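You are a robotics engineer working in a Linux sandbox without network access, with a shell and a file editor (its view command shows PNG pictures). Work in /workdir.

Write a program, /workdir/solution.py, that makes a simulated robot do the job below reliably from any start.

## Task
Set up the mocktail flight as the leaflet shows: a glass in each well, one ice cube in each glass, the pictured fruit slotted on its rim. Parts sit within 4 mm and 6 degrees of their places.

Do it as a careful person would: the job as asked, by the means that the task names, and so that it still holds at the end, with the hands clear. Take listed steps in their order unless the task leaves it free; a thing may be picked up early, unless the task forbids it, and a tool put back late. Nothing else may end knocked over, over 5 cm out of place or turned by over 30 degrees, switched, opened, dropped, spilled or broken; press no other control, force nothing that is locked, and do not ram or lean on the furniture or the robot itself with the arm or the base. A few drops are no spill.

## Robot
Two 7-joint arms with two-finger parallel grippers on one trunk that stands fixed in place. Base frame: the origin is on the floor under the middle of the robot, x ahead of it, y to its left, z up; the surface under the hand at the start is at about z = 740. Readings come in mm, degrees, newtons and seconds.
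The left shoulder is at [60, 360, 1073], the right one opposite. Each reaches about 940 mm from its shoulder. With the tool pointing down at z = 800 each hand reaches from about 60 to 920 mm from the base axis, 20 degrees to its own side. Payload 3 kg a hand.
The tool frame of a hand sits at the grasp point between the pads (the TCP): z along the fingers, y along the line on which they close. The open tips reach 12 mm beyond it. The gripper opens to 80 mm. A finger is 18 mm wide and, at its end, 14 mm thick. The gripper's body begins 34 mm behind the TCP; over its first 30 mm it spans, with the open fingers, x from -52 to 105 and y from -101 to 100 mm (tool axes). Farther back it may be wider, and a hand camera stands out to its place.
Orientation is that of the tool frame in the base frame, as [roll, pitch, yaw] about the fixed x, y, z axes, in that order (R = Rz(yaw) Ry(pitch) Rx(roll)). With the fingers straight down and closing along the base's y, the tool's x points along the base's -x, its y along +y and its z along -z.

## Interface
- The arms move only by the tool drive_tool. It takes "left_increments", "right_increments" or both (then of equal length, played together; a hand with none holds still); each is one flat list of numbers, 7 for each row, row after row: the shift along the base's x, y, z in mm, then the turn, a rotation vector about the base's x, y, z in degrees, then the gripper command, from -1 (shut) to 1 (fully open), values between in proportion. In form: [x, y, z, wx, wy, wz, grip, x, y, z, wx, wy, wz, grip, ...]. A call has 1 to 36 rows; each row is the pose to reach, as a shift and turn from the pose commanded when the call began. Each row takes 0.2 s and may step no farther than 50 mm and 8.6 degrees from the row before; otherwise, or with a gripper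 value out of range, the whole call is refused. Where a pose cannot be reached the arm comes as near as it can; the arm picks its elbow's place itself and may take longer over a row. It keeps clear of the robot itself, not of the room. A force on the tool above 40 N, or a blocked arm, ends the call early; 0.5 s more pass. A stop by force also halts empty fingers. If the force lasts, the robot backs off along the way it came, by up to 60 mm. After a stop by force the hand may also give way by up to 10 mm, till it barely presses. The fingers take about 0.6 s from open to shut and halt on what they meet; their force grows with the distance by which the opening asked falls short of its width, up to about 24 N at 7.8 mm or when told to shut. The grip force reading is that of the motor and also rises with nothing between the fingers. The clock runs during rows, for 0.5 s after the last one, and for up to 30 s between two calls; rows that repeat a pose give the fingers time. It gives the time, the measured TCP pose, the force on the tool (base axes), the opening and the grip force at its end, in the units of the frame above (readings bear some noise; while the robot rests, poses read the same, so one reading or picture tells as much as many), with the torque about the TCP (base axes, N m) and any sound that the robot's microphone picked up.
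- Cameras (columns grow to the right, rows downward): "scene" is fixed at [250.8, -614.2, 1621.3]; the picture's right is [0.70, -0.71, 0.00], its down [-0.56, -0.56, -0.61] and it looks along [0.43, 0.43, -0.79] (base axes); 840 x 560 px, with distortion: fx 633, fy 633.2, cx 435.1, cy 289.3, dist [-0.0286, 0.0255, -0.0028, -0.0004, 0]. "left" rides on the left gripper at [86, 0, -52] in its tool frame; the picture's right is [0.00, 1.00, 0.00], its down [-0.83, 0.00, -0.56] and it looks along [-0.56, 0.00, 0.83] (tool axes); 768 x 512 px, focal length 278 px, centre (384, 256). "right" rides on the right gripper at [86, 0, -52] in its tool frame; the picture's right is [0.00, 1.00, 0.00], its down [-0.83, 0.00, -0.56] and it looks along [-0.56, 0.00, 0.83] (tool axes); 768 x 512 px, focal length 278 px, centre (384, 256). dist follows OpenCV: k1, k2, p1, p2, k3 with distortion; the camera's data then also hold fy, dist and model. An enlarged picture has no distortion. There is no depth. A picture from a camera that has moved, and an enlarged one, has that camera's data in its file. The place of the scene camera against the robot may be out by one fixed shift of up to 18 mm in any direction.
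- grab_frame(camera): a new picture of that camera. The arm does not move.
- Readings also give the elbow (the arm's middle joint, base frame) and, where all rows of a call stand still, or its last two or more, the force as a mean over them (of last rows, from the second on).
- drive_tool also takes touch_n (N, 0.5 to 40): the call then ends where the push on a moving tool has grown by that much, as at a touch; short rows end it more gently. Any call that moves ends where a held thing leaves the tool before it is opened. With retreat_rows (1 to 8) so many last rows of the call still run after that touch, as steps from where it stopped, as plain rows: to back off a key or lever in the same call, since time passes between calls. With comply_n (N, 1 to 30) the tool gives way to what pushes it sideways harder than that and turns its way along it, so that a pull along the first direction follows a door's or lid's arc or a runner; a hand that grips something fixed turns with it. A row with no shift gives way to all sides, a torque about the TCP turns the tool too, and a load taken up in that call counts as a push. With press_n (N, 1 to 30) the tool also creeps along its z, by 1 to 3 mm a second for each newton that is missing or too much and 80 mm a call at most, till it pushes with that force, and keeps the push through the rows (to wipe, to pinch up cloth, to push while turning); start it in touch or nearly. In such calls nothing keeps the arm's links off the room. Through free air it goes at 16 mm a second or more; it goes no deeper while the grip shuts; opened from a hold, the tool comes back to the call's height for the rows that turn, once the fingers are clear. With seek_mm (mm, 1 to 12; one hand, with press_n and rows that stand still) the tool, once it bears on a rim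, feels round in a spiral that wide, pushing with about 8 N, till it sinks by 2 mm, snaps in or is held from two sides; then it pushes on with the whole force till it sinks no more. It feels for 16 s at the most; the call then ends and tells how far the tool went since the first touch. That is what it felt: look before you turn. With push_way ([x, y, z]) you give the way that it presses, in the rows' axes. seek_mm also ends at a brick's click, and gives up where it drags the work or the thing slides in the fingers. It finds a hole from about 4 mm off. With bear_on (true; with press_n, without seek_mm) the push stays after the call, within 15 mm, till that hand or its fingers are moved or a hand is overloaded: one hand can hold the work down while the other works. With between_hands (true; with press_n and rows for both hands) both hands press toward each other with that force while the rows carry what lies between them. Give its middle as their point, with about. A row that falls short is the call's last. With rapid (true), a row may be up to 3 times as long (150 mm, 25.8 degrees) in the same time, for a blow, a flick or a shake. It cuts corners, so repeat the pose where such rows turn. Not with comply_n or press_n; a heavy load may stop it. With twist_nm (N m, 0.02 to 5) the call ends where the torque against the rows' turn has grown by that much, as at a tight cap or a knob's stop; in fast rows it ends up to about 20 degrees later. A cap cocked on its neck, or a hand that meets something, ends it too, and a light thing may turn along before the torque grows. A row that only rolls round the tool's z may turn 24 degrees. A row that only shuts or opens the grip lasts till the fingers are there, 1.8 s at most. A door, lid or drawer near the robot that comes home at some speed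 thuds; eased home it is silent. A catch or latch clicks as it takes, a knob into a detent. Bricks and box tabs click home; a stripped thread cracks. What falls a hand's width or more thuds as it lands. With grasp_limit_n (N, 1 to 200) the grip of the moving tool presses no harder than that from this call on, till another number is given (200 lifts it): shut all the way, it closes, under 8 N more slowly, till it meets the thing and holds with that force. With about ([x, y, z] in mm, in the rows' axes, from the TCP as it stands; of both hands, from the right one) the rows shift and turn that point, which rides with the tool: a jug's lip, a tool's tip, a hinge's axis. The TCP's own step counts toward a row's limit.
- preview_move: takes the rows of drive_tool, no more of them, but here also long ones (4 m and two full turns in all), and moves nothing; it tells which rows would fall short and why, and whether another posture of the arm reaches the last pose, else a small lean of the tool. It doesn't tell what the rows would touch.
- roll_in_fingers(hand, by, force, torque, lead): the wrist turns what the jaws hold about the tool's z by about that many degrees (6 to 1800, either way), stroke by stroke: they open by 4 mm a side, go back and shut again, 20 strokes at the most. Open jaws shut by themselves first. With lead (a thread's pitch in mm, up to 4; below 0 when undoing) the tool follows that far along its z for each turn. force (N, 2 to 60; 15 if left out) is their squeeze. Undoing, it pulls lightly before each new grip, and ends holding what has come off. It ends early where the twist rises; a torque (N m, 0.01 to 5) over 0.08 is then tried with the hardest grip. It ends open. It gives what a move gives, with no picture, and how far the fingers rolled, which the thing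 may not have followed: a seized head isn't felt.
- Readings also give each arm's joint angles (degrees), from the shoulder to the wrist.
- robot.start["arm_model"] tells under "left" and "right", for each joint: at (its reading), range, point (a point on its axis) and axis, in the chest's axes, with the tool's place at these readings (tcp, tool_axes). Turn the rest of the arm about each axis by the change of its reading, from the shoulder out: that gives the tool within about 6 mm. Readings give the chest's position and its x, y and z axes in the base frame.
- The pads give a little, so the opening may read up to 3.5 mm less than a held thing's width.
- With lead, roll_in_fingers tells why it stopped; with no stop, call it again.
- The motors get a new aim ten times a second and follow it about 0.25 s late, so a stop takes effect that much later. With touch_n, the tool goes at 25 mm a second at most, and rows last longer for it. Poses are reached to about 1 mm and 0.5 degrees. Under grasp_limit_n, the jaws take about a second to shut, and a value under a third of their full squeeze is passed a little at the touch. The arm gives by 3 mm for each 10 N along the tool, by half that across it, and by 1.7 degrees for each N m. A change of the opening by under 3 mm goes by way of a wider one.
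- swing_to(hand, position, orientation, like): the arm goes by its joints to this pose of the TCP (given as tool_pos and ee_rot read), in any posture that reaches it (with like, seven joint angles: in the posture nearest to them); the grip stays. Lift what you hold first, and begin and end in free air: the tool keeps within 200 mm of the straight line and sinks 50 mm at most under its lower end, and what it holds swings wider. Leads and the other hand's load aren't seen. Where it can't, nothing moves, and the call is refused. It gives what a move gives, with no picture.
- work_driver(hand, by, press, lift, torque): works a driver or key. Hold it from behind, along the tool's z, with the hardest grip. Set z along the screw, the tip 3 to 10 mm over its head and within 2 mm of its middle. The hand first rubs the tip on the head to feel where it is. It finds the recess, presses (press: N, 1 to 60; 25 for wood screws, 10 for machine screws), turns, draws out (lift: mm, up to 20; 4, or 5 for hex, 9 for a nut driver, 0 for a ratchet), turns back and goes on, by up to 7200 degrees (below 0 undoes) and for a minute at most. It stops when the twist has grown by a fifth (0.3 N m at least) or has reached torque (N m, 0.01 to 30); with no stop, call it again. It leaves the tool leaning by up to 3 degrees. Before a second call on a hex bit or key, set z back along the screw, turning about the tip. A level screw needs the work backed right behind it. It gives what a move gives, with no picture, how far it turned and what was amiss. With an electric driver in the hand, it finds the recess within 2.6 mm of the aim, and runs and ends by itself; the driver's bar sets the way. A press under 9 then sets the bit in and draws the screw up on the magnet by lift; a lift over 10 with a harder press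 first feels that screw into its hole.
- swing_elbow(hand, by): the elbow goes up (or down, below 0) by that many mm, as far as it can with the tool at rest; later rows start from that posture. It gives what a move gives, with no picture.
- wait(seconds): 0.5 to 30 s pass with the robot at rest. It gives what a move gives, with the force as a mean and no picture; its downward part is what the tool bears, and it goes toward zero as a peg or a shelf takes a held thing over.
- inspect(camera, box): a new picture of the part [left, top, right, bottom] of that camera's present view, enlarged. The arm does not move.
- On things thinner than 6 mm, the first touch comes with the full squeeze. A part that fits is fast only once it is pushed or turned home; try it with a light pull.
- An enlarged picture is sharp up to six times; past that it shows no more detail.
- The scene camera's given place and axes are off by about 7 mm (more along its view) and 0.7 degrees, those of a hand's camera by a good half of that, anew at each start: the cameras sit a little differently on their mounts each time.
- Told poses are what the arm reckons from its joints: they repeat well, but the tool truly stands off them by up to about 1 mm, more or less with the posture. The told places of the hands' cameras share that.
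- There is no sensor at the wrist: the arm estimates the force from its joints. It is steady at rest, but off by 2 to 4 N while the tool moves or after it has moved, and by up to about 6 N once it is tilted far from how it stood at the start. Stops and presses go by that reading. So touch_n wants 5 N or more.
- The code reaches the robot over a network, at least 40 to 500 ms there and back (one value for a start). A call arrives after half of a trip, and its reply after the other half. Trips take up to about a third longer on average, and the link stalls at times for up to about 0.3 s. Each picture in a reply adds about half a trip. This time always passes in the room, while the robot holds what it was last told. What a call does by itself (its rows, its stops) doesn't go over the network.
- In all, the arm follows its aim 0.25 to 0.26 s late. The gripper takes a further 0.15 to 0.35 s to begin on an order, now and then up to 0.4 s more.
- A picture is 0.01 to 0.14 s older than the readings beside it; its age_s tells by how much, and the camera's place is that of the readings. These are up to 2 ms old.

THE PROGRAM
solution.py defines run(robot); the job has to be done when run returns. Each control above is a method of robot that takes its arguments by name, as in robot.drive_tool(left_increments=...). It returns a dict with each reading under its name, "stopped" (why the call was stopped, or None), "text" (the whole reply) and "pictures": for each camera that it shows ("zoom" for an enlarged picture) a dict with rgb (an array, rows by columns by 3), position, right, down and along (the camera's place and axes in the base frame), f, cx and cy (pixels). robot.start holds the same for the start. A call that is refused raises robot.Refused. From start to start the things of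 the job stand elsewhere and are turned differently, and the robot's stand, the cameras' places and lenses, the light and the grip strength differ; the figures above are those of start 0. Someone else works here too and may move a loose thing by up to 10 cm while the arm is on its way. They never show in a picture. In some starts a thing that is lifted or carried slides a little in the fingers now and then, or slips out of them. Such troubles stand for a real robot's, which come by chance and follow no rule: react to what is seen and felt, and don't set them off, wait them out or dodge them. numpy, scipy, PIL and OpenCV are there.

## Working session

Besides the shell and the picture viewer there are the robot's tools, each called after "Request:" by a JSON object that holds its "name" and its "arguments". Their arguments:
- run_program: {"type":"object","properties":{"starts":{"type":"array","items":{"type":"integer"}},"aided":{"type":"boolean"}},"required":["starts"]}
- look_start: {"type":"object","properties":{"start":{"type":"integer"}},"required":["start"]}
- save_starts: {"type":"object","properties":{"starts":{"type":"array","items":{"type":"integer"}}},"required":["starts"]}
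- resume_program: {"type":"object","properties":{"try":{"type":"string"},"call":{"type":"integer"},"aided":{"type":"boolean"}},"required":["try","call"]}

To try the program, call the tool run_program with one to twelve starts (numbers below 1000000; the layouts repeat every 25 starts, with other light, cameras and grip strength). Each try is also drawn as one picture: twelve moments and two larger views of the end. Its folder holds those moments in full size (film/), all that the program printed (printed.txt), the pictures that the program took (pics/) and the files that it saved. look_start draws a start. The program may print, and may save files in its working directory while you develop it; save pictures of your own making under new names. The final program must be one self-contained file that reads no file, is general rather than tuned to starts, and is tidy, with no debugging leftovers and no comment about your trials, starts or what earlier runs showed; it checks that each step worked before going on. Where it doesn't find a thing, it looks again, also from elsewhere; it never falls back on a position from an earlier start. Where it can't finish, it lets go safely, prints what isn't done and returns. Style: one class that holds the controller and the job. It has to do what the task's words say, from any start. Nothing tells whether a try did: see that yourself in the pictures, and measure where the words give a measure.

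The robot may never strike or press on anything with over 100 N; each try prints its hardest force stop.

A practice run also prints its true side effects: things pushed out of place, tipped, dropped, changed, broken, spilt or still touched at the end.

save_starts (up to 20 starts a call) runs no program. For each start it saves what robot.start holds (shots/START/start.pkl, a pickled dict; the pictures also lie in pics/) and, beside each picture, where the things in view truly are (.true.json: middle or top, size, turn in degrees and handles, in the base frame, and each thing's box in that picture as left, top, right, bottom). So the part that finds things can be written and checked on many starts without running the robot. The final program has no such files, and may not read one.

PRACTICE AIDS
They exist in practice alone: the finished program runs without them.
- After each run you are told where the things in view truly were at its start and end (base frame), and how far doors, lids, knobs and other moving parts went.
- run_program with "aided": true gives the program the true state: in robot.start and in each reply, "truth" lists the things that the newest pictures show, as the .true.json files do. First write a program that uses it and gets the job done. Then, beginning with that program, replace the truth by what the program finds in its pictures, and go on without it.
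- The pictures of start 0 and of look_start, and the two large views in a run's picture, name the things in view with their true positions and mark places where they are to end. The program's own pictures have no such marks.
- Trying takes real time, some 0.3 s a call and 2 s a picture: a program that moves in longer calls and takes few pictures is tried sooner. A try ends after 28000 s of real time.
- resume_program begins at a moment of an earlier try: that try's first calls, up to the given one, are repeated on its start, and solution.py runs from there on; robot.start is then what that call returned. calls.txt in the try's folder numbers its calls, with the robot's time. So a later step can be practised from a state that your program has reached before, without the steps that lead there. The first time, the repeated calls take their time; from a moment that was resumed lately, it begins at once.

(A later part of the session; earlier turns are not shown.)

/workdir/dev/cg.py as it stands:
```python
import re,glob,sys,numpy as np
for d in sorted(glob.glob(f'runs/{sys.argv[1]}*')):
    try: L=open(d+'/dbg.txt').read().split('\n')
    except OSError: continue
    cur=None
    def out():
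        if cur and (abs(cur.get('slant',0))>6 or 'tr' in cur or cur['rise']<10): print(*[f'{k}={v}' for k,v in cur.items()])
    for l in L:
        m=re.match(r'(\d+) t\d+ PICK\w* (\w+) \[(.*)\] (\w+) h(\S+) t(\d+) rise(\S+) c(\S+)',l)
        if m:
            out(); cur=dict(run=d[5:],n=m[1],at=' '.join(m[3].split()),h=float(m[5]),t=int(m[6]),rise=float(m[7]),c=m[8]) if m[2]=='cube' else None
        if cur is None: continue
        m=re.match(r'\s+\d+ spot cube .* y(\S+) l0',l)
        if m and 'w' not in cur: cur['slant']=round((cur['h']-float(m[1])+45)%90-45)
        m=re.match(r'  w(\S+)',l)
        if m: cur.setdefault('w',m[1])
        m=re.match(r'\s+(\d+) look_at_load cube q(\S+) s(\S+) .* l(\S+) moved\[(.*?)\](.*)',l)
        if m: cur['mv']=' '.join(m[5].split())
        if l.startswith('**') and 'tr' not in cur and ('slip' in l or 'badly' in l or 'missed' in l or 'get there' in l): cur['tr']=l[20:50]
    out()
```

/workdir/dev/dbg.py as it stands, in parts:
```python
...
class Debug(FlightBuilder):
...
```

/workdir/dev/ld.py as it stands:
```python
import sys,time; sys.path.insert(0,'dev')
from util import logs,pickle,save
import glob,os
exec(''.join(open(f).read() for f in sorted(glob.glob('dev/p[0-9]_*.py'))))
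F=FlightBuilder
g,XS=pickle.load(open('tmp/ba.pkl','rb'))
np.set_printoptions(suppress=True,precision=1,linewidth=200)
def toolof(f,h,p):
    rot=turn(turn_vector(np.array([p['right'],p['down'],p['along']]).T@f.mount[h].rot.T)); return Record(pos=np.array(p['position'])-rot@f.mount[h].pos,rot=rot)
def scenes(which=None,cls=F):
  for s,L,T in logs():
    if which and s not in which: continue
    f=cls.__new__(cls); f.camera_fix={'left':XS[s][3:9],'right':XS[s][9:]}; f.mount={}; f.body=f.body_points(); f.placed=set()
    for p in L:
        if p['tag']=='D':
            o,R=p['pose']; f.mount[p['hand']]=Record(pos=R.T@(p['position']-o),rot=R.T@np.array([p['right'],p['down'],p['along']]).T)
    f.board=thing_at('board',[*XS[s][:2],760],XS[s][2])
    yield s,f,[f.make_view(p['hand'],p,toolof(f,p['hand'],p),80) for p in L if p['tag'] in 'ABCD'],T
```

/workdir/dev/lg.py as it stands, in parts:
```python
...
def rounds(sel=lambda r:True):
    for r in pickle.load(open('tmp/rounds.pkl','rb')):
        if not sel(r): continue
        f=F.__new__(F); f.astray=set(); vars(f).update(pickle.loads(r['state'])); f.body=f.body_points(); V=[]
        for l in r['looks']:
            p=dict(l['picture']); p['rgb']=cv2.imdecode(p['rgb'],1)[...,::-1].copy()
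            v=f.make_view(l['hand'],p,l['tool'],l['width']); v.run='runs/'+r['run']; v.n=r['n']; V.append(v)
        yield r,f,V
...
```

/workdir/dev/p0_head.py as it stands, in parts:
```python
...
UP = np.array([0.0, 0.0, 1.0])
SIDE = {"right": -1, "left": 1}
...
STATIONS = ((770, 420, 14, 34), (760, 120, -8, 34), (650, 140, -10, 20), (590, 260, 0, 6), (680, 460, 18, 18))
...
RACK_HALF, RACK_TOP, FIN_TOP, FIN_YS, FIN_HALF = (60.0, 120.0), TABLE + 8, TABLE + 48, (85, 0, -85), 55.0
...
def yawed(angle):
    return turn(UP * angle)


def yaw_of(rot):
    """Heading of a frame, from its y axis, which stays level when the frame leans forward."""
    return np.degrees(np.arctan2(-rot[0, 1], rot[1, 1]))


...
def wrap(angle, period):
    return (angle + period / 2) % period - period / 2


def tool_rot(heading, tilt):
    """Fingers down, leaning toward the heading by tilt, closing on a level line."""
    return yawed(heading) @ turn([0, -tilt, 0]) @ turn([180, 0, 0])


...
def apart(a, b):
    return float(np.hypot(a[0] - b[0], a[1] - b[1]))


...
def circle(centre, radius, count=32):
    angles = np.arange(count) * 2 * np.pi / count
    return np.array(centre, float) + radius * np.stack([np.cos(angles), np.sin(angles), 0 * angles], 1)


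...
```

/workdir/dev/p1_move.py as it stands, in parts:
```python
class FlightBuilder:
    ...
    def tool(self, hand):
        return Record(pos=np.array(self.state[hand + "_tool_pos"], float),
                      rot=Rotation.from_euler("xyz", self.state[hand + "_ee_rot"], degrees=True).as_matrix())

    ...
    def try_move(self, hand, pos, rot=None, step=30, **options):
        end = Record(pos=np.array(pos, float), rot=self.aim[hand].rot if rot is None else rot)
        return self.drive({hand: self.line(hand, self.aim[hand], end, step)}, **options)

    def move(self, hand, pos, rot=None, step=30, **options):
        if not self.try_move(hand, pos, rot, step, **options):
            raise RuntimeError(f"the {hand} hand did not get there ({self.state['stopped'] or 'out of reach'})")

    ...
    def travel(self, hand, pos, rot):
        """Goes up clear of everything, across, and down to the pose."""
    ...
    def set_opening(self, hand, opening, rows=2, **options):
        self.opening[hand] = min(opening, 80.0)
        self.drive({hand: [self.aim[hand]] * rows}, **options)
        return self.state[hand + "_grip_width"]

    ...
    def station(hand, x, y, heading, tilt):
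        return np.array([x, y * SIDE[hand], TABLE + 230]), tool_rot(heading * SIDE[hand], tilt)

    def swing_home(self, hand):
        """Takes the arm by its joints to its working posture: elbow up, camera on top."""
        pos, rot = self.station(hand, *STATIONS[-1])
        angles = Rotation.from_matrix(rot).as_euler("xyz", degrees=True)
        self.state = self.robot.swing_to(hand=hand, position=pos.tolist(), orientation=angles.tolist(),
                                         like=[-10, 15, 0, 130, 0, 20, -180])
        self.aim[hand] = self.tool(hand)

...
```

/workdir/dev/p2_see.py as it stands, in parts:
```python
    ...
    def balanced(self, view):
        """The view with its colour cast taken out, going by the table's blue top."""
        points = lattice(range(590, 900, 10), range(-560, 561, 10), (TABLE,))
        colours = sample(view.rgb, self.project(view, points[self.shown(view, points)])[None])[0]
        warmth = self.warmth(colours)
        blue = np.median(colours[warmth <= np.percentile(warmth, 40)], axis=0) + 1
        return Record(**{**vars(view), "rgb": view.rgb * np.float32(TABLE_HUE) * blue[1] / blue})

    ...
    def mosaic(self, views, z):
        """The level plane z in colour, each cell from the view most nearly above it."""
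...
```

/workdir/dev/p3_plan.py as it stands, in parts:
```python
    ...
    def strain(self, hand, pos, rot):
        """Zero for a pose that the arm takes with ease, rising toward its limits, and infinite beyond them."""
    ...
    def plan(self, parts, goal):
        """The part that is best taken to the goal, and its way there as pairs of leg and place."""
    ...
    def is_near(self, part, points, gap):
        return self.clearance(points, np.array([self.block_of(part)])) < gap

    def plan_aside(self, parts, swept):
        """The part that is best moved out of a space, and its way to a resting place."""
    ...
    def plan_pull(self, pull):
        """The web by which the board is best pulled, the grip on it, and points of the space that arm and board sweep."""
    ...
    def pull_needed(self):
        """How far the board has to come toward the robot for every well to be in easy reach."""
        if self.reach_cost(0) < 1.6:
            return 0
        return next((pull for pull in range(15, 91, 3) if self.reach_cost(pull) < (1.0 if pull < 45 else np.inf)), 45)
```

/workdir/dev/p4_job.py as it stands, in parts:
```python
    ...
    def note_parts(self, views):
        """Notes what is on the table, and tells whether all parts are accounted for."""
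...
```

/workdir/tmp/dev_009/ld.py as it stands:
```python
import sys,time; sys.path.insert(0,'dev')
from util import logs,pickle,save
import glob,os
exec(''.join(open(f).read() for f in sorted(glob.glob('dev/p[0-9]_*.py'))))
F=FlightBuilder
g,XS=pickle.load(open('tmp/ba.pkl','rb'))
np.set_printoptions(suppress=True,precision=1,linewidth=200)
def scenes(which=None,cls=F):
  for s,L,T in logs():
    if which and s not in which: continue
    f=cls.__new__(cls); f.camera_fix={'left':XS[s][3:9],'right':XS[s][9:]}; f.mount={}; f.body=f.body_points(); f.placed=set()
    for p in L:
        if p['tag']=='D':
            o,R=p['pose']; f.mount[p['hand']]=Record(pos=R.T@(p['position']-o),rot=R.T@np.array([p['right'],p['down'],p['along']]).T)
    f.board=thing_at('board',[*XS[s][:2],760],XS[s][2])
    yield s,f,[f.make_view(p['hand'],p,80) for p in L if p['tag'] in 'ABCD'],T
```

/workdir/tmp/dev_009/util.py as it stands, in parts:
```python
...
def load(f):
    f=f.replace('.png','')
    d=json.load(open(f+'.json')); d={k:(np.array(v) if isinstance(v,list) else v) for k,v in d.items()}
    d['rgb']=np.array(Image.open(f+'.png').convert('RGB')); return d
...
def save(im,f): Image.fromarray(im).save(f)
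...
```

```bash
cd /workdir && export OMP_NUM_THREADS=1; cat > tmp/q.py <<'E'
exec(open('dev/lg.py').read())
for r,f,V in rounds(lambda r:(r['run'],r['first'])==('016_start63',True)):
    print(f.leaflet.pos, yaw_of(f.leaflet.rot), f.leaflet.half_width, f.table.min(0), f.table.max(0))
    V=[f.balanced(v) for v in V]; f.note_parts(V); print(f.table.min(0), f.table.max(0))
    cells,im=f.mosaic(V,RACK_TOP); A=np.uint8(np.clip(im[::-1,::-1],0,255))
    pull=f.pull_needed(); plan=f.plan_pull(pull); print(plan.web.pos, plan.grip, plan.cost)
    while w:=[p for p in f.loose if f.is_near(p,plan.swept,5)]:
        a=f.plan_aside(w,plan.swept); print(a.part.pos,a.way[0][1].pos,a.cost); f.loose=[p for p in f.loose if p is not a.part]+[a.way[0][1]]
save(A,'tmp/a.png')
E
timeout 500 python tmp/q.py; cat tmp/evs.txt
```

```text
[990.  72. 748.] 7.93847445158304e-14 98.02127418834527 [514. -60.] [1118.  690.]
[ 514. -692.] [1118.  690.]
[ 888.9 -134.2  760. ] namespace(hand='right', heading=np.float64(0.5077226004266748), tilt=34, rise=np.float64(8.481187001897222), opening=57.8, cost=np.float64(0.5115424612590548)) 3.511542461259055cat: tmp/evs.txt: No such file or directory
```

View /workdir/tmp/a.png

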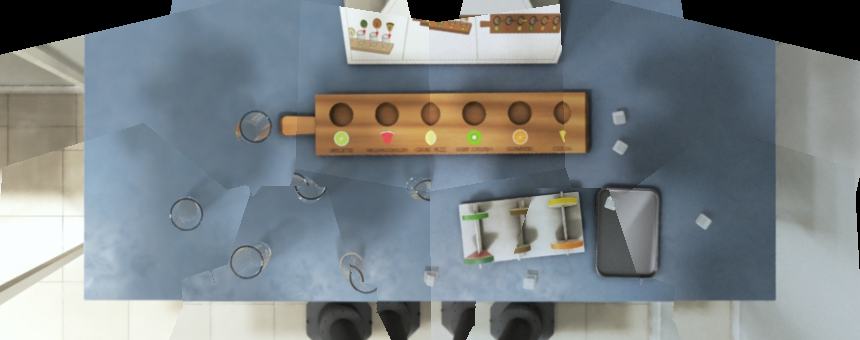

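```bash
cd /workdir && export OMP_NUM_THREADS=1; cat > tmp/q.py <<'E'
import glob,pickle,re,os
for d in sorted(glob.glob('runs/01[26]*')):
    if not os.path.exists(d+'/log.pkl'): continue
    T=open(d+'/dbg.txt').read(); E=pickle.load(open(d+'/log.pkl','rb'))[1]
    out=[]
    for m in re.finditer(r'^(\d+) t\d+ (\w+) (lime|watermelon|lemon|kiwi|orange|pineapple)',T,re.M):
        n=int(m[1]); ev=[e for e in E if e[0]>n]
        k=[i for i,e in enumerate(ev[:8]) if 'grasp_limit_n' in e[2]]
        if not k: continue
        k=k[0]; h=ev[k][1]
        out.append(m[3][:3]+m[2][0]+':'+','.join(f"{e[3][h+'_grip_width']}/{e[3][h+'_grip_force']}" for e in (ev[k],ev[min(k+2,len(ev)-1)])))
    print(d[5:],' '.join(sorted(out)))
E
timeout 500 python tmp/q.py; cat tmp/evs.txt; grep -n -A22 "PICK_UP kiwi" runs/016_start57/dbg.txt | cut -c1-150 | head -70
```

```text
012_start26 watP:48.6/5.0,46.4/0.1
012_start27 kiwP:38.2/3.1,38.2/3.2 lemP:48.4/4.2,48.4/3.9 limP:44.5/5.7,44.5/5.6 limS:43.7/3.8,54.6/0.1 oraP:54.6/4.0,54.6/3.8 pinP:48.4/5.0,48.4/5.3 watP:49.1/4.3,49.1/4.4
012_start28 kiwP:37.8/3.0,38.0/3.3 kiwS:38.0/2.7,53.0/0.1 lemP:48.2/5.3,48.2/5.0 lemP:48.8/2.9,48.8/4.0 limP:44.5/5.5,44.5/4.3 limS:43.2/4.6,55.1/0.1 oraP:54.1/4.7,54.1/5.4 pinP:48.8/4.5,48.8/4.4 watP:48.8/3.9,48.8/4.1
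012_start29 kiwP:37.1/4.5,37.1/3.6 kiwS:37.4/3.2,53.4/0.0 lemP:48.0/6.1,48.0/5.1 limP:44.2/6.9,44.2/6.4 limS:43.2/7.0,55.0/0.1 oraP:53.8/6.9,53.8/7.7 pinP:48.6/4.3,48.6/4.6 watP:48.6/5.4,48.6/5.8
012_start30 kiwP:38.8/2.7,38.8/2.0 lemP:48.3/5.0,48.3/4.9 limP:44.5/5.1,44.5/5.1 oraP:54.3/4.7,54.3/4.2 pinP:49.0/4.4,49.0/3.5 watP:48.6/4.9,48.6/4.9
012_start31 kiwP:38.2/2.5,38.2/3.2 lemP:48.5/4.4,48.5/4.8 limP:44.4/5.2,44.4/5.0 oraP:54.5/3.7,54.5/3.9 pinP:49.0/4.0,49.0/3.9 watP:49.0/4.3,49.0/4.3
012_start33 kiwP:39.3/1.9,39.3/2.2 lemP:48.3/5.0,48.3/4.3 limP:44.4/4.9,44.4/4.5 oraP:54.5/2.8,54.5/3.2 oraP:54.5/4.4,54.5/4.0 pinP:49.0/4.0,49.0/3.8 watP:48.5/5.8,48.5/5.2
012_start34 kiwP:39.3/2.2,39.3/2.5 lemP:48.6/3.7,48.6/3.6 lemP:48.6/4.3,48.6/3.9 limP:44.7/3.4,44.7/3.8 oraP:54.3/3.9,54.3/4.1 oraS:53.8/3.4,64.7/0.0 pinP:48.6/4.7,48.6/4.4 watP:49.1/3.5,49.1/3.4
012_start35 kiwP:37.6/3.7,37.6/3.5 lemP:48.1/6.3,48.1/6.6 lemP:48.5/3.8,48.5/3.9 limP:44.3/5.8,44.3/5.9 oraP:53.8/6.0,54.0/6.9 pinP:49.2/3.1,49.2/3.3 watP:48.6/5.2,48.6/5.0
012_start36 kiwP:37.1/7.9,36.0/5.0 lemP:48.6/3.1,48.6/2.8 lemP:48.6/3.2,48.6/3.5 limP:44.4/4.4,44.4/4.1 oraP:54.2/5.4,54.2/5.6 pinP:49.0/4.1,49.0/4.0 watP:48.3/4.6,48.3/5.6
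012_start37 kiwP:39.0/1.9,39.0/2.3 lemP:48.0/6.4,48.0/6.9 lemP:48.3/5.3,48.3/5.5 limP:44.2/5.3,44.2/6.0 oraP:54.1/5.0,54.1/5.2 pinP:48.3/5.8,48.3/5.9 watP:48.3/5.6,48.3/5.7
012_start39 kiwP:38.7/2.2,38.7/2.3 lemP:48.3/5.5,48.3/4.9 limP:44.4/5.2,44.4/4.9 oraP:54.2/4.8,54.2/4.2 pinP:49.0/4.2,49.0/3.5 watP:49.0/4.0,49.0/4.6
016_start50 kiwP:39.7/2.4,36.5/4.9 kiwS:37.0/3.1,53.0/0.1 lemP:48.0/5.7,48.0/6.4 limP:44.3/5.5,44.3/5.6 limS:43.2/5.7,55.2/0.0 oraP:54.2/4.6,54.2/4.9 pinP:47.8/7.1,47.8/7.3 watP:48.3/4.8,48.3/4.7
016_start51 kiwP:37.0/3.7,37.0/4.3 lemP:48.0/6.4,48.0/5.8 lemP:48.2/5.0,48.2/5.0 limP:44.5/4.9,44.5/5.2 oraP:54.2/4.6,54.2/4.9 pinP:49.0/2.9,49.0/3.6 pinS:48.8/4.0,59.8/0.1 watP:48.8/4.1,48.8/4.1
016_start52 kiwP:38.0/2.9,38.0/3.4 lemP:48.1/6.4,48.1/6.5 lemS:46.7/7.0,58.6/0.1 limP:44.7/4.4,44.7/4.5 oraP:53.9/6.8,53.9/6.3 pinP:48.7/3.9,48.7/4.2 watP:48.4/5.0,48.4/4.6
016_start53 kiwP:38.1/3.5,38.1/2.6 lemP:48.0/5.8,48.7/3.9 lemP:48.4/4.5,48.4/4.7 limP:44.6/4.1,44.6/3.8 oraP:53.9/5.7,53.9/5.2 pinP:48.7/4.1,48.7/4.0 watP:48.7/4.2,48.7/3.5
016_start54 
016_start55 kiwP:37.6/3.5,37.6/3.2 kiwS:36.6/3.2,52.5/0.1 lemP:48.6/3.3,48.6/3.3 limP:44.4/6.3,44.4/6.0 limS:43.4/4.6,55.3/0.0 oraP:54.1/5.7,54.1/5.6 pinP:48.3/5.3,48.3/5.2 watP:48.3/5.5,48.3/5.5
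016_start57 kiwP:36.0/5.9,33.6/4.5 kiwS:30.8/2.9,38.8/0.0 kiwS:31.1/4.3,39.2/0.0 kiwS:33.9/2.0,42.0/0.0 kiwS:35.0/2.9,52.5/0.0 lemP:48.3/5.2,48.3/5.1 lemP:48.6/4.8,48.6/4.2 lemS:47.6/4.0,58.4/0.0 limP:44.4/4.6,44.4/4.0 oraP:54.2/3.3,54.2/4.3 oraS:53.5/3.2,64.8/0.0 pinP:48.6/3.6,48.6/3.3 pinS:49.0/4.3,59.5/0.1 watP:48.3/6.3,48.3/6.3
016_start58 kiwP:36.4/4.0,36.4/4.0 kiwP:38.1/5.9,8.1/0.2 kiwS:36.7/3.1,53.5/0.0 kiwS:37.0/2.6,52.6/0.1 kiwS:37.2/2.5,52.9/0.0 kiwS:37.2/2.9,53.2/0.1 lemP:48.7/3.6,48.7/3.0 limP:44.8/3.8,44.8/4.5 oraP:54.3/4.5,54.3/4.7 oraP:54.6/3.8,54.6/3.6 oraS:52.9/5.3,64.7/0.1 pinP:48.7/3.9,48.7/4.4 watP:49.0/3.1,49.0/2.9
016_start59 kiwP:43.2/2.2,43.2/1.9 lemP:48.7/3.4,48.7/3.3 lemP:48.7/4.0,48.4/4.4 lemS:47.6/4.0,58.6/0.0 limP:44.4/4.8,44.4/5.7 oraP:54.5/3.5,54.5/3.2 pinP:48.4/5.5,48.7/4.0 watP:49.0/3.1,49.0/3.3
016_start60 
016_start62 kiwP:39.0/2.3,39.0/2.2 lemP:48.3/4.8,48.3/4.2 lemP:48.6/4.0,48.6/3.7 limP:44.4/5.9,44.4/5.8 oraP:54.3/4.8,54.3/4.7 pinP:48.9/3.6,48.9/3.8 watP:48.9/4.1,48.9/3.6
016_start63 
333:525 t1088 PICK_UP kiwi [ 586. -133.  788.] right h-14 t29 rise5 c0.0
334-  527 spot kiwi q0.97 s1.00 [ 586.6 -132.7  787.5] y-14.0 l0.0 moved[ 0.4  0.2 -0.5]
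335-  w36.0 q[  64.   39.  -39.  132.  -24.   -4. -107.]
336-  533 look_at_load kiwi q1.00 s0.74 [853.8 -98.9 863.8] y-8.9 l0.5 moved[ 0.1  0.1 -3.6]
337-  533 look_at_load kiwi q1.00 s0.76 [853.4 -98.9 863.1] y-9.0 l0.2 moved[-0.3  0.1 -4.4]
338-  533 check_board board q0.66 s0.35 [845.5 -29.9 761.4] y-98.3 l0.0 moved[ 0.5 -0.5  0.9]
339-  533 place_shown glass q0.98 s0.51 [857.7 -76.4 829.3] y-8.3 l0.0 moved[-0.3 -0.2  0.9]
340-  538 let go at [854.9 -99.7 847.2] F[0.1, 0.0, 5.8] stop False w33.2 q[  28.   60.  -12.   68.   -9.   27. -142.]
341-  542 check_board board q0.81 s0.53 [845.1 -29.6 760.5] y-98.3 l0.0 moved[-0.4  0.3 -0.9]
342-  542 inspect_place kiwi q0.80 s1.00 [ 854.7 -101.5  826. ] y-4.3 l0.0 moved[ 0.6 -2.5 -1.5]
343-  542 check_board board q0.82 s0.52 [845.1 -29.6 760.5] y-98.3 l0.0 moved[-0.  0. -0.]
344-  542 place_shown glass q0.97 s0.93 [857.2 -76.2 828.4] y-8.3 l0.0 moved[-0.3 -0.4  0.9]
345-  542 SITS kiwi 3 d[ 0.9 -2.1 -2.4] a-4.0 q0.80
346-542 t1123 STRAIGHTEN_FRUIT kiwi [ 855. -102.  826.] right h-4 t42 rise16 c0.5
347-  544 spot kiwi q0.88 s1.00 [855.  -98.1 826. ] y-4.3 l0.0 moved[ 0.2  3.5 -0.1]
348-  w33.9 q[  33.   61.  -21.   76.  -18.    8. -130.]
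349-** kiwi for well 4: the fingers missed the kiwi
350-572 SURVEY board[844. -27.] y-98 q0.81 glass0 cube0 fruit1 placed17 rack1 tray1 leaf1
351-  575 check_board board q0.83 s0.52 [845.2 -29.3 760.7] y-98.4 l0.0 moved[ 0.7 -1.8  0.7]
352-  575 inspect_place kiwi q0.81 s1.00 [854.6 -99.7 826.5] y-5.3 l0.0 moved[ 0.4 -1.  -1.2]
353-  575 check_board board q0.84 s0.51 [845.2 -29.3 760.7] y-98.4 l0.0 moved[-0. -0.  0.]
354-  575 place_shown glass q0.99 s0.93 [856.9 -74.3 828.6] y-8.4 l0.0 moved[-0.6  1.3  0.9]
355-  575 SITS kiwi 3 d[ 1.  -2.3 -2.2] a-3.1 q0.81cat: tmp/evs.txt: No such file or directory
```

```bash
cd /workdir && export OMP_NUM_THREADS=1; cat tmp/evs.txt; python dev/cg.py 016 | tail -30; cat > tmp/q.py <<'E'
exec(open('dev/lg.py').read())
f=F.__new__(F)
for T in ((0,6,12,18,24,29,34,38,42),(0,6,12,18,24,29,34,38,42,47,52)):
  print(T)
  for x in (550,650,750,820,860,900,920,940,960):
    row=[]
    for y in (0,150,300,400,500,570):
        ok=[h for h in range(-180,180,3) if any(max(f.strain(hand,np.array([x,y,z]),tool_rot(h,t)) for z in (760,915))<np.inf for t in T for hand in SIDE)]
        row.append(max(min(abs(wrap(h-a,90)) for h in ok) for a in range(0,90,3)) if ok else -1)
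    print(x,row)
E
timeout 550 python tmp/q.py
```

```text
run=016_start51 n=195 at=783. -521. 750. h=-63.0 t=29 rise=10.0 c=0.2 slant=39 w=46.8
run=016_start51 n=303 at=745. -366. 750. h=-143.0 t=29 rise=10.0 c=2.7 slant=-12 w=21.8 mv=-0.2 0.1 -0.5
run=016_start51 n=349 at=748. -314. 750. h=-149.0 t=24 rise=10.0 c=2.8 slant=-14 w=22.0 mv=1.6 -0.2 -0.8
run=016_start52 n=158 at=528. -302. 750. h=8.0 t=29 rise=10.0 c=2.5 slant=-11 w=21.8 mv=5.8 -0.2 -0.2
run=016_start53 n=312 at=862. -232. 750. h=24.0 t=38 rise=10.0 c=5.0 slant=-25 w=21.7 mv=-6.8 -0.9 1.2
run=016_start53 n=344 at=803. -234. 750. h=-89.0 t=0 rise=7.0 c=4.3 slant=25 w=21.7 mv=-7.3 0.3 2.7 tr=it lies badly in the fingers
run=016_start54 n=250 at=629. -450. 750. h=-17.0 t=29 rise=10.0 c=0.1 slant=-2 w=24.6 tr=the cube slipped out of the fi
run=016_start54 n=310 at=712. -70. 750. h=-1.0 t=29 rise=10.0 c=0.0 slant=0 w=35.1 tr=the right hand did not get the
run=016_start54 n=435 at=559. -191. 750. h=28.0 t=24 rise=10.0 c=3.6 slant=22 w=21.4 mv=3.4 1.5 5. tr=it lies badly in the fingers
run=016_start54 n=502 at=578. -179. 750. h=31.0 t=29 rise=10.0 c=0.3 slant=-1 w=32.8 tr=the right hand did not get the
run=016_start54 n=558 at=578. -179. 750. h=32.0 t=29 rise=10.0 c=0.3 slant=0 w=37.1 tr=the right hand did not get the
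run=016_start55 n=130 at=547. -352. 750. h=-36.0 t=42 rise=10.0 c=3.0 slant=12 w=21.8 mv=-3.9 -0.1 -0.4
run=016_start55 n=238 at=933. -394. 750. h=0.0 t=34 rise=10.0 c=5.1 slant=24 w=21.8 mv=9.6 -4.4 2.2 tr=it lies badly in the fingers
run=016_start57 n=334 at=624. -337. 754. h=-69.0 t=24 rise=10.0 c=2.4 slant=-12 w=21.7 mv=-0.8 0.2 -0.9
run=016_start57 n=365 at=680. -395. 754. h=-74.0 t=29 rise=10.0 c=6.0 slant=-23 w=21.3 mv=6.4 -6.7 -0.4 tr=it lies badly in the fingers
run=016_start58 n=149 at=860. -372. 750. h=-44.0 t=34 rise=10.0 c=1.9 slant=-12 w=21.8 tr=the cube slipped out of the fi
run=016_start58 n=294 at=796. -414. 750. h=-53.0 t=29 rise=10.0 c=0.2 slant=0 w=0.0 tr=the fingers missed the cube
run=016_start58 n=350 at=541. -460. 750. h=-4.0 t=24 rise=10.0 c=5.6 slant=-24 w=21.8 mv=-2.8 -0.5 -0.5
run=016_start58 n=371 at=679. -543. 754. h=-113.0 t=24 rise=18.0 c=8.4 slant=14 w=21.3 mv=1.9 0.7 -0.4
run=016_start59 n=199 at=866. -518. 750. h=-38.0 t=29 rise=10.0 c=0.0 slant=0 w=21.8 tr=the cube slipped out of the fi
run=016_start59 n=318 at=650. 1. 750. h=90.0 t=29 rise=10.0 c=1.0 slant=-40 w=47.0
run=016_start60 n=269 at=583. -322. 750. h=-10.0 t=42 rise=10.0 c=2.6 slant=1 w=21.9 tr=the cube slipped out of the fi
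run=016_start60 n=438 at=819. -361. 750. h=-28.0 t=29 rise=10.0 c=6.1 slant=24 w=21.9 mv=0.1 0.1 -1.1
run=016_start60 n=479 at=782. -198. 750. h=2.0 t=0 rise=7.0 c=4.5 slant=-12 w=21.9 mv=1.4 0.1 -0.9
run=016_start62 n=208 at=840. -463. 750. h=-4.0 t=34 rise=10.0 c=0.2 slant=-1 w=21.9 tr=the cube slipped out of the fi
run=016_start62 n=245 at=844. -459. 750. h=0.0 t=29 rise=10.0 c=0.0 slant=0 w=21.9 tr=the cube slipped out of the fi
(0, 6, 12, 18, 24, 29, 34, 38, 42)
550 [0.0, 0.0, 0.0, 0.0, 0.0, 0.0]
650 [0.0, 0.0, 0.0, 0.0, 0.0, 0.0]
750 [0.0, 0.0, 0.0, 0.0, 0.0, 0.0]
820 [0.0, 0.0, 0.0, 0.0, 0.0, 0.0]
860 [3.0, 3.0, 0.0, 0.0, 0.0, 3.0]
900 [-1, 15.0, 6.0, 6.0, 9.0, 15.0]
920 [-1, -1, 15.0, 12.0, 18.0, -1]
940 [-1, -1, -1, 36.0, -1, -1]
960 [-1, -1, -1, -1, -1, -1]
(0, 6, 12, 18, 24, 29, 34, 38, 42, 47, 52)
550 [0.0, 0.0, 0.0, 0.0, 0.0, 0.0]
650 [0.0, 0.0, 0.0, 0.0, 0.0, 0.0]
750 [0.0, 0.0, 0.0, 0.0, 0.0, 0.0]
820 [0.0, 0.0, 0.0, 0.0, 0.0, 0.0]
860 [0.0, 3.0, 0.0, 0.0, 0.0, 3.0]
900 [-1, 12.0, 6.0, 6.0, 9.0, 12.0]
920 [-1, -1, 12.0, 12.0, 15.0, -1]
940 [-1, -1, 24.0, 21.0, -1, -1]
960 [-1, -1, -1, -1, -1, -1]cat: tmp/evs.txt: No such file or directory
```

```bash
cd /workdir && export OMP_NUM_THREADS=1; ls shots | tr '\n' ' '; cat > tmp/q.py <<'E'
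import json,glob,numpy as np,os
import matplotlib
E
cat > tmp/q.py <<'E'
import json,glob,numpy as np,os,cv2
im=np.full((520,1500,3),255,np.uint8)
def P(p): return (int(750-p[1]),int(1020-p[0]))
for s in sorted(map(int,os.listdir('shots'))):
    T={}
    for f in glob.glob(f'shots/{s}/**/*.true.json',recursive=True):
        j=json.load(open(f)); j=j if isinstance(j,list) else j.get('things',j)
        for t in j: T[t['name']]=t
    out=[]
    for n,t in T.items():
        c=t.get('centre') or t.get('top')
        if 'cube' in n or 'glass' in n:
            d=np.hypot(c[0]-60,abs(c[1])-360)
            cv2.circle(im,P(c),4,(255,0,0) if 'cube' in n else (0,0,255),-1)
            if d>835: out.append((n[:9],round(c[0]),round(c[1]),round(d)))
    print(s,sum('cube' in n for n in T),out)
for s in (-1,1): cv2.circle(im,P((60,360*s)),878,(0,0,0),1)
cv2.imwrite('tmp/a.png',cv2.resize(im,None,fx=.6,fy=.6,interpolation=cv2.INTER_AREA))
E
python tmp/q.py; cat tmp/evs.txt
```

```text
0 1 10 11 12 13 14 2 3 4 5 6 7 8 9 0 1 []
1 1 []
2 1 []
3 1 [('small ice', 912, -258, 858)]
4 1 []
5 1 [('small ice', 934, -394, 875)]
6 1 []
7 1 []
8 1 []
9 1 []
10 1 []
11 1 []
12 1 []
13 1 []
14 1 []cat: tmp/evs.txt: No such file or directory
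```

View /workdir/tmp/a.png

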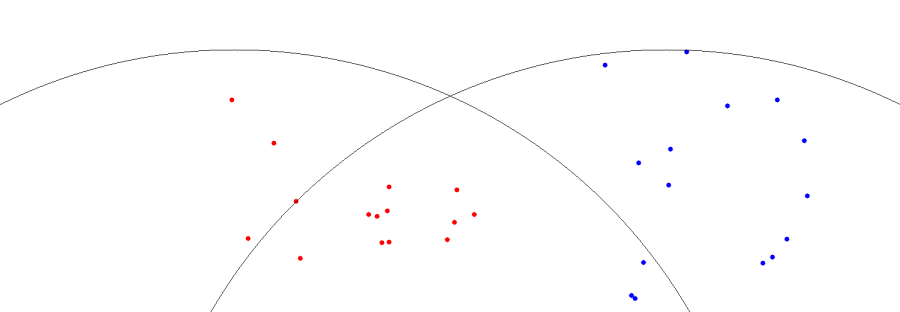

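```bash
cd /workdir && sed -i "s/T\[t\['name'\]\]=t/T[t['name']+str(t.get('centre'))]=t/" tmp/q.py && python tmp/q.py; cat tmp/evs.txt
```

```text
0 5 [('small ice', 894, -488, 844)]
1 5 []
2 5 []
3 5 [('small ice', 912, -258, 858)]
4 5 []
5 5 [('small ice', 934, -394, 875)]
6 5 []
7 5 []
8 5 []
9 5 []
10 5 []
11 5 []
12 5 [('small ice', 895, -421, 837)]
13 5 []
14 5 [('small ice', 902, -493, 852)]
cat: tmp/evs.txt: No such file or directory
```

View /workdir/tmp/a.png

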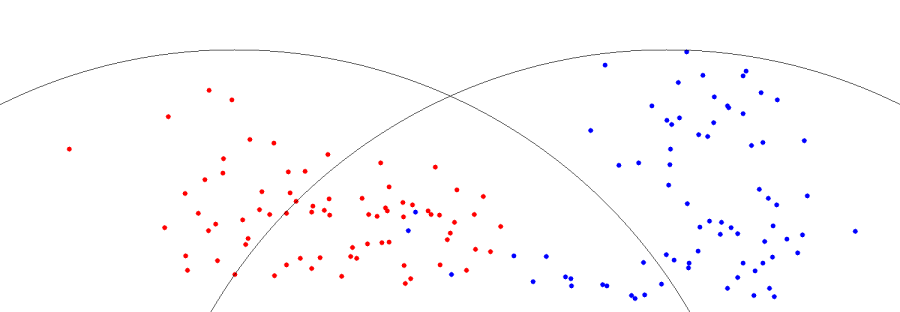

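```bash
cd /workdir && cat dev/mk.sh dev/ed.py; cat > dev/x2.py <<'E'


def build(s):
    hand='right'
    for h in SIDE: s.swing_home(h)
    def cubes():
        s.robot.grab_frame(camera=hand)
        return [t for t in s.robot.truth if 'cube' in t['name']]
    s.travel(hand,*s.station(hand,*STATIONS[0]))
    C=cubes(); print([(c['centre'],c['yaw']) for c in C])
    c=min(C,key=lambda c:apart(c['centre'],(677,-547)))
    out={}
    for rep in range(2):
     for meth in 'ABCDE':
      for slant in (24,-24,30,-30):
        p=np.array(c['centre'],float); hd=wrap(c['yaw']+slant+30,90)-30; rot=tool_rot(hd,34)
        s.opening[hand]=41
        s.move(hand,p+45*UP,rot,step=20); s.move(hand,p+10*UP,rot,step=8)
        if meth=='B': s.set_opening(hand,0,rows=6,grasp_limit_n=1.5)
        if meth in 'DE':
            sg=np.sign(slant)*(1 if meth=='D' else -1); rows=[]
            for k in range(1,7): rows+=[*(rot[:,1]*sg*1.5*k),0,0,0,(41-3.05*k)/40-1]
            s.state=s.robot.drive_tool(right_increments=[float(x) for x in rows]); s.aim[hand]=s.tool(hand)
        w=s.set_opening(hand,0,rows=6,grasp_limit_n=12 if meth=='C' else 7)
        c=min(cubes(),key=lambda c:apart(c['centre'],p)); d=(np.array(c['centre'])-p)@yawed(hd)
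        out.setdefault(meth,[]).append(f"{slant}:w{w} d{d[0]:.0f},{d[2]:.0f} t{c['tilt']}")
        s.set_opening(hand,41,rows=4); s.move(hand,s.aim[hand].pos+35*UP,step=15)
        c=min(cubes(),key=lambda c:apart(c['centre'],p))
    for m in out: print(m,*out[m],sep=' | ')
Debug.build=build
E
sh dev/mk.sh dbg x2; cat tmp/evs.txt
```

```text
#!/bin/sh
cd /workdir; cat dev/p[0-9]_*.py > solution.py
for f in "$@"; do cat dev/$f.py >> solution.py; done
python3 -m py_compile solution.py && wc -l solution.py
H,M,S,P,J='dev/p0_head.py','dev/p1_move.py','dev/p2_see.py','dev/p3_plan.py','dev/p4_job.py'
def sub(path, a, b):
    s=open(path).read(); assert s.count(a)==1,(path,a,s.count(a)); open(path,'w').write(s.replace(a,b))
def method(path, name, text):
    import re
    s=open(path).read()
    m=re.search(r'(    @staticmethod\n)?    def %s\(.*?\n\n(?=    def |    @|    # ---|\n|\Z)'%name, s, re.S); assert m,name
    open(path,'w').write(s[:m.start()]+(text.strip('\n')+'\n\n' if text.strip() else '')+s[m.end():])
1572 solution.pycat: tmp/evs.txt: No such file or directory
```

Request:
{"name": "run_program", "arguments": {"starts": [63], "aided": true}}

```text
start 63: the program ran to its end; ended at 29 s after 13 calls; force stops 0; side effects: lemon garnish is still touched; picture: runs/017_start63/film.png
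truly, at the start (base frame, mm): flight board middle [869.0, -9.0, 750.0], turned -89.0 degrees; tasting glass middle [742.0, 25.0, 777.0], turned 30.0 degrees; small ice cube middle [563.0, -2.0, 750.0], turned 172.0 degrees; lime wheel middle [690.0, -96.0, 785.0], turned -84.0 degrees; tasting glass middle [590.0, 156.0, 777.0], turned 50.0 degrees; small ice cube middle [883.0, -380.0, 750.0], turned 10.0 degrees; watermelon wedge middle [619.0, -104.0, 782.0], turned -84.0 degrees; tasting glass middle [735.0, 242.0, 777.0], turned -94.0 degrees; small ice cube middle [824.0, -382.0, 750.0], turned -122.0 degrees; lemon wheel middle [708.0, -265.0, 785.0], turned -84.0 degrees; tasting glass middle [613.0, 341.0, 777.0], turned 66.0 degrees; small ice cube middle [556.0, -201.0, 750.0], turned 87.0 degrees; kiwi slice middle [627.0, -188.0, 785.0], turned -84.0 degrees; tasting glass middle [854.0, 364.0, 777.0], turned 112.0 degrees; small ice cube middle [712.0, -364.0, 754.0], turned -110.0 degrees; orange wheel middle [636.0, -273.0, 785.0], turned -84.0 degrees
truly, at the end (base frame, mm): flight board middle [869.0, -9.0, 750.0], turned -89.0 degrees; tasting glass middle [742.0, 25.0, 777.0], turned 30.0 degrees; small ice cube middle [563.0, -2.0, 750.0], turned 172.0 degrees; lime wheel middle [690.0, -96.0, 785.0], turned -84.0 degrees; tasting glass middle [590.0, 156.0, 777.0], turned 50.0 degrees; small ice cube middle [883.0, -380.0, 750.0], turned 10.0 degrees; watermelon wedge middle [619.0, -104.0, 782.0], turned -84.0 degrees; tasting glass middle [735.0, 242.0, 777.0], turned -94.0 degrees; small ice cube middle [824.0, -382.0, 750.0], turned -122.0 degrees; lemon wheel middle [707.0, -265.0, 784.0], turned -84.0 degrees; tasting glass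 middle [613.0, 341.0, 777.0], turned 66.0 degrees; small ice cube middle [556.0, -201.0, 750.0], turned 87.0 degrees; kiwi slice middle [627.0, -188.0, 785.0], turned -84.0 degrees; tasting glass middle [854.0, 364.0, 777.0], turned 112.0 degrees; small ice cube middle [717.0, -362.0, 754.0], turned -86.0 degrees; orange wheel middle [636.0, -273.0, 785.0], turned -84.0 degrees
[([563.0, -2.0, 750.0], 172.0), ([883.0, -380.0, 750.0], 10.0), ([824.0, -382.0, 750.0], -122.0), ([556.0, -201.0, 750.0], 87.0), ([712.0, -364.0, 754.0], -110.0)]
Traceback (most recent call last):
  File "solution.py", line 1539, in run
    f.build()
    ~~~~~~~^^
  File "solution.py", line 1560, in build
    s.move(hand,p+45*UP,rot,step=20); s.move(hand,p+10*UP,rot,step=8)
                                      ~~~~~~^^^^^^^^^^^^^^^^^^^^^^^^^
  File "solution.py", line 222, in move
    raise RuntimeError(f"the {hand} hand did not get there ({self.state['stopped'] or 'out of reach'})")
RuntimeError: the right hand did not get there (out of reach)
```

```bash
cd /workdir && sed -i 's/(677,-547)/(824,-382)/; s/slant+30,90)-30/slant+27,90)-27/' dev/x2.py; sh dev/mk.sh dbg x2; cat tmp/evs.txt
```

```text
1572 solution.pycat: tmp/evs.txt: No such file or directory
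```

Request:
{"name": "run_program", "arguments": {"starts": [63], "aided": true}}

```text
start 63: the program ran to its end; ended at 370 s after 225 calls; force stops 0; side effects: flight ice is still touched; picture: runs/018_start63/film.png
truly, at the start (base frame, mm): flight board middle [869.0, -9.0, 750.0], turned -89.0 degrees; tasting glass middle [742.0, 25.0, 777.0], turned 30.0 degrees; small ice cube middle [563.0, -2.0, 750.0], turned 172.0 degrees; lime wheel middle [690.0, -96.0, 785.0], turned -84.0 degrees; tasting glass middle [590.0, 156.0, 777.0], turned 50.0 degrees; small ice cube middle [883.0, -380.0, 750.0], turned 10.0 degrees; watermelon wedge middle [619.0, -104.0, 782.0], turned -84.0 degrees; tasting glass middle [735.0, 242.0, 777.0], turned -94.0 degrees; small ice cube middle [824.0, -382.0, 750.0], turned -122.0 degrees; lemon wheel middle [708.0, -265.0, 785.0], turned -84.0 degrees; tasting glass middle [613.0, 341.0, 777.0], turned 66.0 degrees; small ice cube middle [556.0, -201.0, 750.0], turned 87.0 degrees; kiwi slice middle [627.0, -188.0, 785.0], turned -84.0 degrees; tasting glass middle [854.0, 364.0, 777.0], turned 112.0 degrees; small ice cube middle [712.0, -364.0, 754.0], turned -110.0 degrees; orange wheel middle [636.0, -273.0, 785.0], turned -84.0 degrees
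truly, at the end (base frame, mm): flight board middle [869.0, -9.0, 750.0], turned -89.0 degrees; tasting glass middle [742.0, 25.0, 777.0], turned 30.0 degrees; small ice cube middle [563.0, -2.0, 750.0], turned 172.0 degrees; lime wheel middle [690.0, -96.0, 785.0], turned -84.0 degrees; tasting glass middle [590.0, 156.0, 777.0], turned 50.0 degrees; small ice cube middle [886.0, -379.0, 750.0], turned 11.0 degrees; watermelon wedge middle [619.0, -104.0, 782.0], turned -84.0 degrees; tasting glass middle [735.0, 242.0, 777.0], turned -94.0 degrees; small ice cube middle [864.0, -423.0, 750.0], turned -171.0 degrees; lemon wheel middle [708.0, -265.0, 785.0], turned -84.0 degrees; tasting glass middle [613.0, 341.0, 777.0], turned 66.0 degrees; small ice cube middle [556.0, -201.0, 750.0], turned 87.0 degrees; kiwi slice middle [627.0, -188.0, 785.0], turned -84.0 degrees; tasting glass middle [854.0, 364.0, 777.0], turned 112.0 degrees; small ice cube middle [712.0, -364.0, 754.0], turned -110.0 degrees; orange wheel middle [642.0, -272.0, 785.0], turned -83.0 degrees
[([563.0, -2.0, 750.0], 172.0), ([883.0, -380.0, 750.0], 10.0), ([824.0, -382.0, 750.0], -122.0), ([556.0, -201.0, 750.0], 87.0), ([712.0, -364.0, 754.0], -110.0)]
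Traceback (most recent call last):
  File "solution.py", line 1539, in run
    f.build()
    ~~~~~~~^^
  File "solution.py", line 1560, in build
    s.move(hand,p+45*UP,rot,step=20); s.move(hand,p+10*UP,rot,step=8)
                                      ~~~~~~^^^^^^^^^^^^^^^^^^^^^^^^^
  File "solution.py", line 222, in move
    raise RuntimeError(f"the {hand} hand did not get there ({self.state['stopped'] or 'out of reach'})")
RuntimeError: the right hand did not get there (out of reach)
```

```bash
cd /workdir && cat tmp/evs.txt; cat > dev/x2.py <<'E'


def build(s):
    hand='right'
    for h in SIDE: s.swing_home(h)
    def cubes():
        s.robot.grab_frame(camera=hand)
        return [t for t in s.robot.truth if 'cube' in t['name']]
    s.travel(hand,*s.station(hand,*STATIONS[0]))
    c=min(cubes(),key=lambda c:apart(c['centre'],(824,-382)))
    out={}; home=np.array([795.,-510,760])
    try:
     for meth,slant in [('A',0)]+[(m,a) for rep in range(2) for m in 'ABCDE' for a in (24,-24,29,-29)]:
        p=np.array(c['centre'],float); hd=wrap(c['yaw']+slant+35,90)-35; rot=tool_rot(hd,34)
        s.opening[hand]=41
        s.try_move(hand,p+45*UP,rot,step=20); s.try_move(hand,p+10*UP,rot,step=8)
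        e=(s.tool(hand).pos-p)@yawed(hd)
        if meth=='B': s.set_opening(hand,0,rows=6,grasp_limit_n=1.5)
        if meth in 'DE':
            sg=np.sign(slant)*(1 if meth=='D' else -1); rows=[]
            for k in range(1,7): rows+=[*(rot[:,1]*sg*1.5*k),0,0,0,(41-3.05*k)/40-1]
            s.state=s.robot.drive_tool(right_increments=[float(x) for x in rows]); s.aim[hand]=s.tool(hand)
        w=s.set_opening(hand,0,rows=6,grasp_limit_n=12 if meth=='C' else 7)
        c=min(cubes(),key=lambda c:apart(c['centre'],p)); d=(np.array(c['centre'])-p)@yawed(hd)
        out.setdefault(meth,[]).append(f"{slant}:e{e[0]:.0f},{e[1]:.0f} w{w} d{d[0]:.0f},{d[2]:.0f} t{c['tilt']:.0f}")
        s.try_move(hand,home+3*UP,step=10); s.try_move(hand,home,step=10)
        s.set_opening(hand,41,rows=4); s.try_move(hand,s.aim[hand].pos+35*UP,step=15)
        c=min(cubes(),key=lambda c:apart(c['centre'],home))
    finally:
     for m in out: print(m,*out[m],sep=' | ')
Debug.build=build
E
sh dev/mk.sh dbg x2
```

```text
100 time 20.7922806429863
012_start26 | 23 | glass-1
012_start26 | 63 | cubeq [ 544. -261.]0.97 [1056.  117.]0.78 n6
012_start26 | 346 | cubeq [ 543. -261.]0.98 [ 505. -458.]0.83 n1
012_start26 | 395 | watermelon-1
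012_start26 | 415 | watermelon-1
012_start26 | 435 | watermelon-1
012_start27 | 23 | cubeq [ 528. -302.]0.93 [567. 238.]0.80 n6 | orangeq0.61
012_start27 | 116 | cubeq [ 529. -301.]0.90 [673. -83.]0.73 n6
016_start52 | 27 | cubeq [ 582. -489.]1.00 [678. -27.]0.83 n6
012_start28 | 23 | cubeq [635.  69.]1.00 [1058.  200.]0.81 n6
012_start29 | 23 | tray off 14 q0.84 | cubeq [ 558. -192.]1.00 [ 707. -278.]0.83 n6
012_start29 | 133 | tray off 14 q0.88
016_start54 | 27 | tray off 14 q0.93
016_start54 | 48 | tray off 14 q0.90
016_start54 | 285 | cubeq [ 559. -191.]1.00 [ 707. -279.]0.79 n3
016_start54 | 307 | leaflet off 34 q0.00
016_start54 | 362 | leaflet off 28 q0.00
012_start30 | 23 | cube-1 | cubeq [ 703. -172.]0.74 [ 547. -352.]0.72 n6
012_start30 | 133 | cube-1 | cubeq [ 547. -352.]0.77 [612. -99.]0.70 n6
016_start55 | 27 | table [ 462. -740.  642.] [ 512. -740.  642.]
016_start55 | 280 | cubeq [ 951. -394.]1.00 [901. 163.]0.88 n1
016_start55 | 304 | table [ 488. -742.  642.] [ 512. -740.  642.]
012_start33 | 23 | cube-2 | cubeq [ 539. -463.]0.77 [ 660. -381.]0.74 n6
012_start33 | 131 | rack off 5 q0.64 | cubeq [ 524. -307.]0.91 [668. 605.]0.82 n6
016_start59 | 56 | cube-1 | cubeq [ 866. -518.]0.78 [ 686. -308.]0.72 n6
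016_start59 | 234 | cubeq [ 711. -261.]0.93 [ 687. -306.]0.76 n5
016_start59 | 256 | cubeq [ 711. -262.]0.92 [ 598. -161.]0.71 n5
016_start59 | 349 | cubeq [ 711. -262.]0.92 [ 690. -226.]0.76 n4
016_start59 | 653 | kiwi-1
016_start59 | 675 | kiwi-1
012_start35 | 64 | cubeq [666.  58.]1.00 [1041. -133.]0.79 n6
016_start60 | 160 | cubeq [ 593. -105.]1.00 [1041. -136.]0.82 n6
016_start60 | 370 | cubeq [ 594. -107.]0.99 [733.  12.]0.79 n6
012_start37 | 23 | cubeq [ 545. -254.]1.00 [ 606. -168.]0.79 n6
012_start37 | 214 | cubeq [ 894. -420.]1.00 [ 708. -382.]0.80 n4
016_start62 | 27 | cubeq [ 546. -255.]1.00 [530. 288.]0.79 n6
016_start62 | 242 | cubeq [ 894. -421.]1.00 [ 708. -369.]0.83 n3
016_start63 | 27 | cubeq [563.  -2.]1.00 [ 723. -280.]0.79 n6
016_start63 | 72 | cubeq [563.  -2.]1.00 [701. -76.]0.88 n6
016_start63 | 140 | cubeq [562.  -2.]1.00 [1005.  155.]0.86 n6
016_start63 | 256 | cubeq [563.  -3.]1.00 [ 716. -216.]0.80 n6
1573 solution.py
```

Request:
{"name": "run_program", "arguments": {"starts": [63], "aided": true}}

```text
start 63: the program ran to its end; ended at 593 s after 397 calls; force stops 0; side effects: none; picture: runs/019_start63/film.png
truly, at the start (base frame, mm): flight board middle [869.0, -9.0, 750.0], turned -89.0 degrees; tasting glass middle [742.0, 25.0, 777.0], turned 30.0 degrees; small ice cube middle [563.0, -2.0, 750.0], turned 172.0 degrees; lime wheel middle [690.0, -96.0, 785.0], turned -84.0 degrees; tasting glass middle [590.0, 156.0, 777.0], turned 50.0 degrees; small ice cube middle [883.0, -380.0, 750.0], turned 10.0 degrees; watermelon wedge middle [619.0, -104.0, 782.0], turned -84.0 degrees; tasting glass middle [735.0, 242.0, 777.0], turned -94.0 degrees; small ice cube middle [824.0, -382.0, 750.0],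 turned -122.0 degrees; lemon wheel middle [708.0, -265.0, 785.0], turned -84.0 degrees; tasting glass middle [613.0, 341.0, 777.0], turned 66.0 degrees; small ice cube middle [556.0, -201.0, 750.0], turned 87.0 degrees; kiwi slice middle [627.0, -188.0, 785.0], turned -84.0 degrees; tasting glass middle [854.0, 364.0, 777.0], turned 112.0 degrees; small ice cube middle [712.0, -364.0, 754.0], turned -110.0 degrees; orange wheel middle [636.0, -273.0, 785.0], turned -84.0 degrees
truly, at the end (base frame, mm): flight board middle [869.0, -9.0, 750.0], turned -89.0 degrees; tasting glass middle [742.0, 25.0, 777.0], turned 30.0 degrees; small ice cube middle [563.0, -2.0, 750.0], turned 172.0 degrees; lime wheel middle [690.0, -96.0, 785.0], turned -84.0 degrees; tasting glass middle [590.0, 156.0, 777.0], turned 50.0 degrees; small ice cube middle [883.0, -380.0, 750.0], turned 10.0 degrees; watermelon wedge middle [619.0, -104.0, 782.0], turned -84.0 degrees; tasting glass middle [735.0, 242.0, 777.0], turned -94.0 degrees; small ice cube middle [794.0, -509.0, 750.0], turned 135.0 degrees; lemon wheel middle [708.0, -265.0, 785.0], turned -84.0 degrees; tasting glass middle [613.0, 341.0, 777.0], turned 66.0 degrees; small ice cube middle [556.0, -201.0, 750.0], turned 87.0 degrees; kiwi slice middle [627.0, -188.0, 785.0], turned -84.0 degrees; tasting glass middle [854.0, 364.0, 777.0], turned 112.0 degrees; small ice cube middle [712.0, -364.0, 754.0], turned -110.0 degrees; orange wheel middle [636.0, -273.0, 785.0], turned -84.0 degrees
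Traceback (most recent call last):
  File "solution.py", line 1539, in run
    f.build()
    ~~~~~~~^^
  File "solution.py", line 1572, in build
    for m in out: print(m,*out[m],sep=' | ')
                  ~~~~~^^^^^^^^^^^^^^^^^^^^^
TypeError: run.<locals>.<lambda>() got an unexpected keyword argument 'sep'
```

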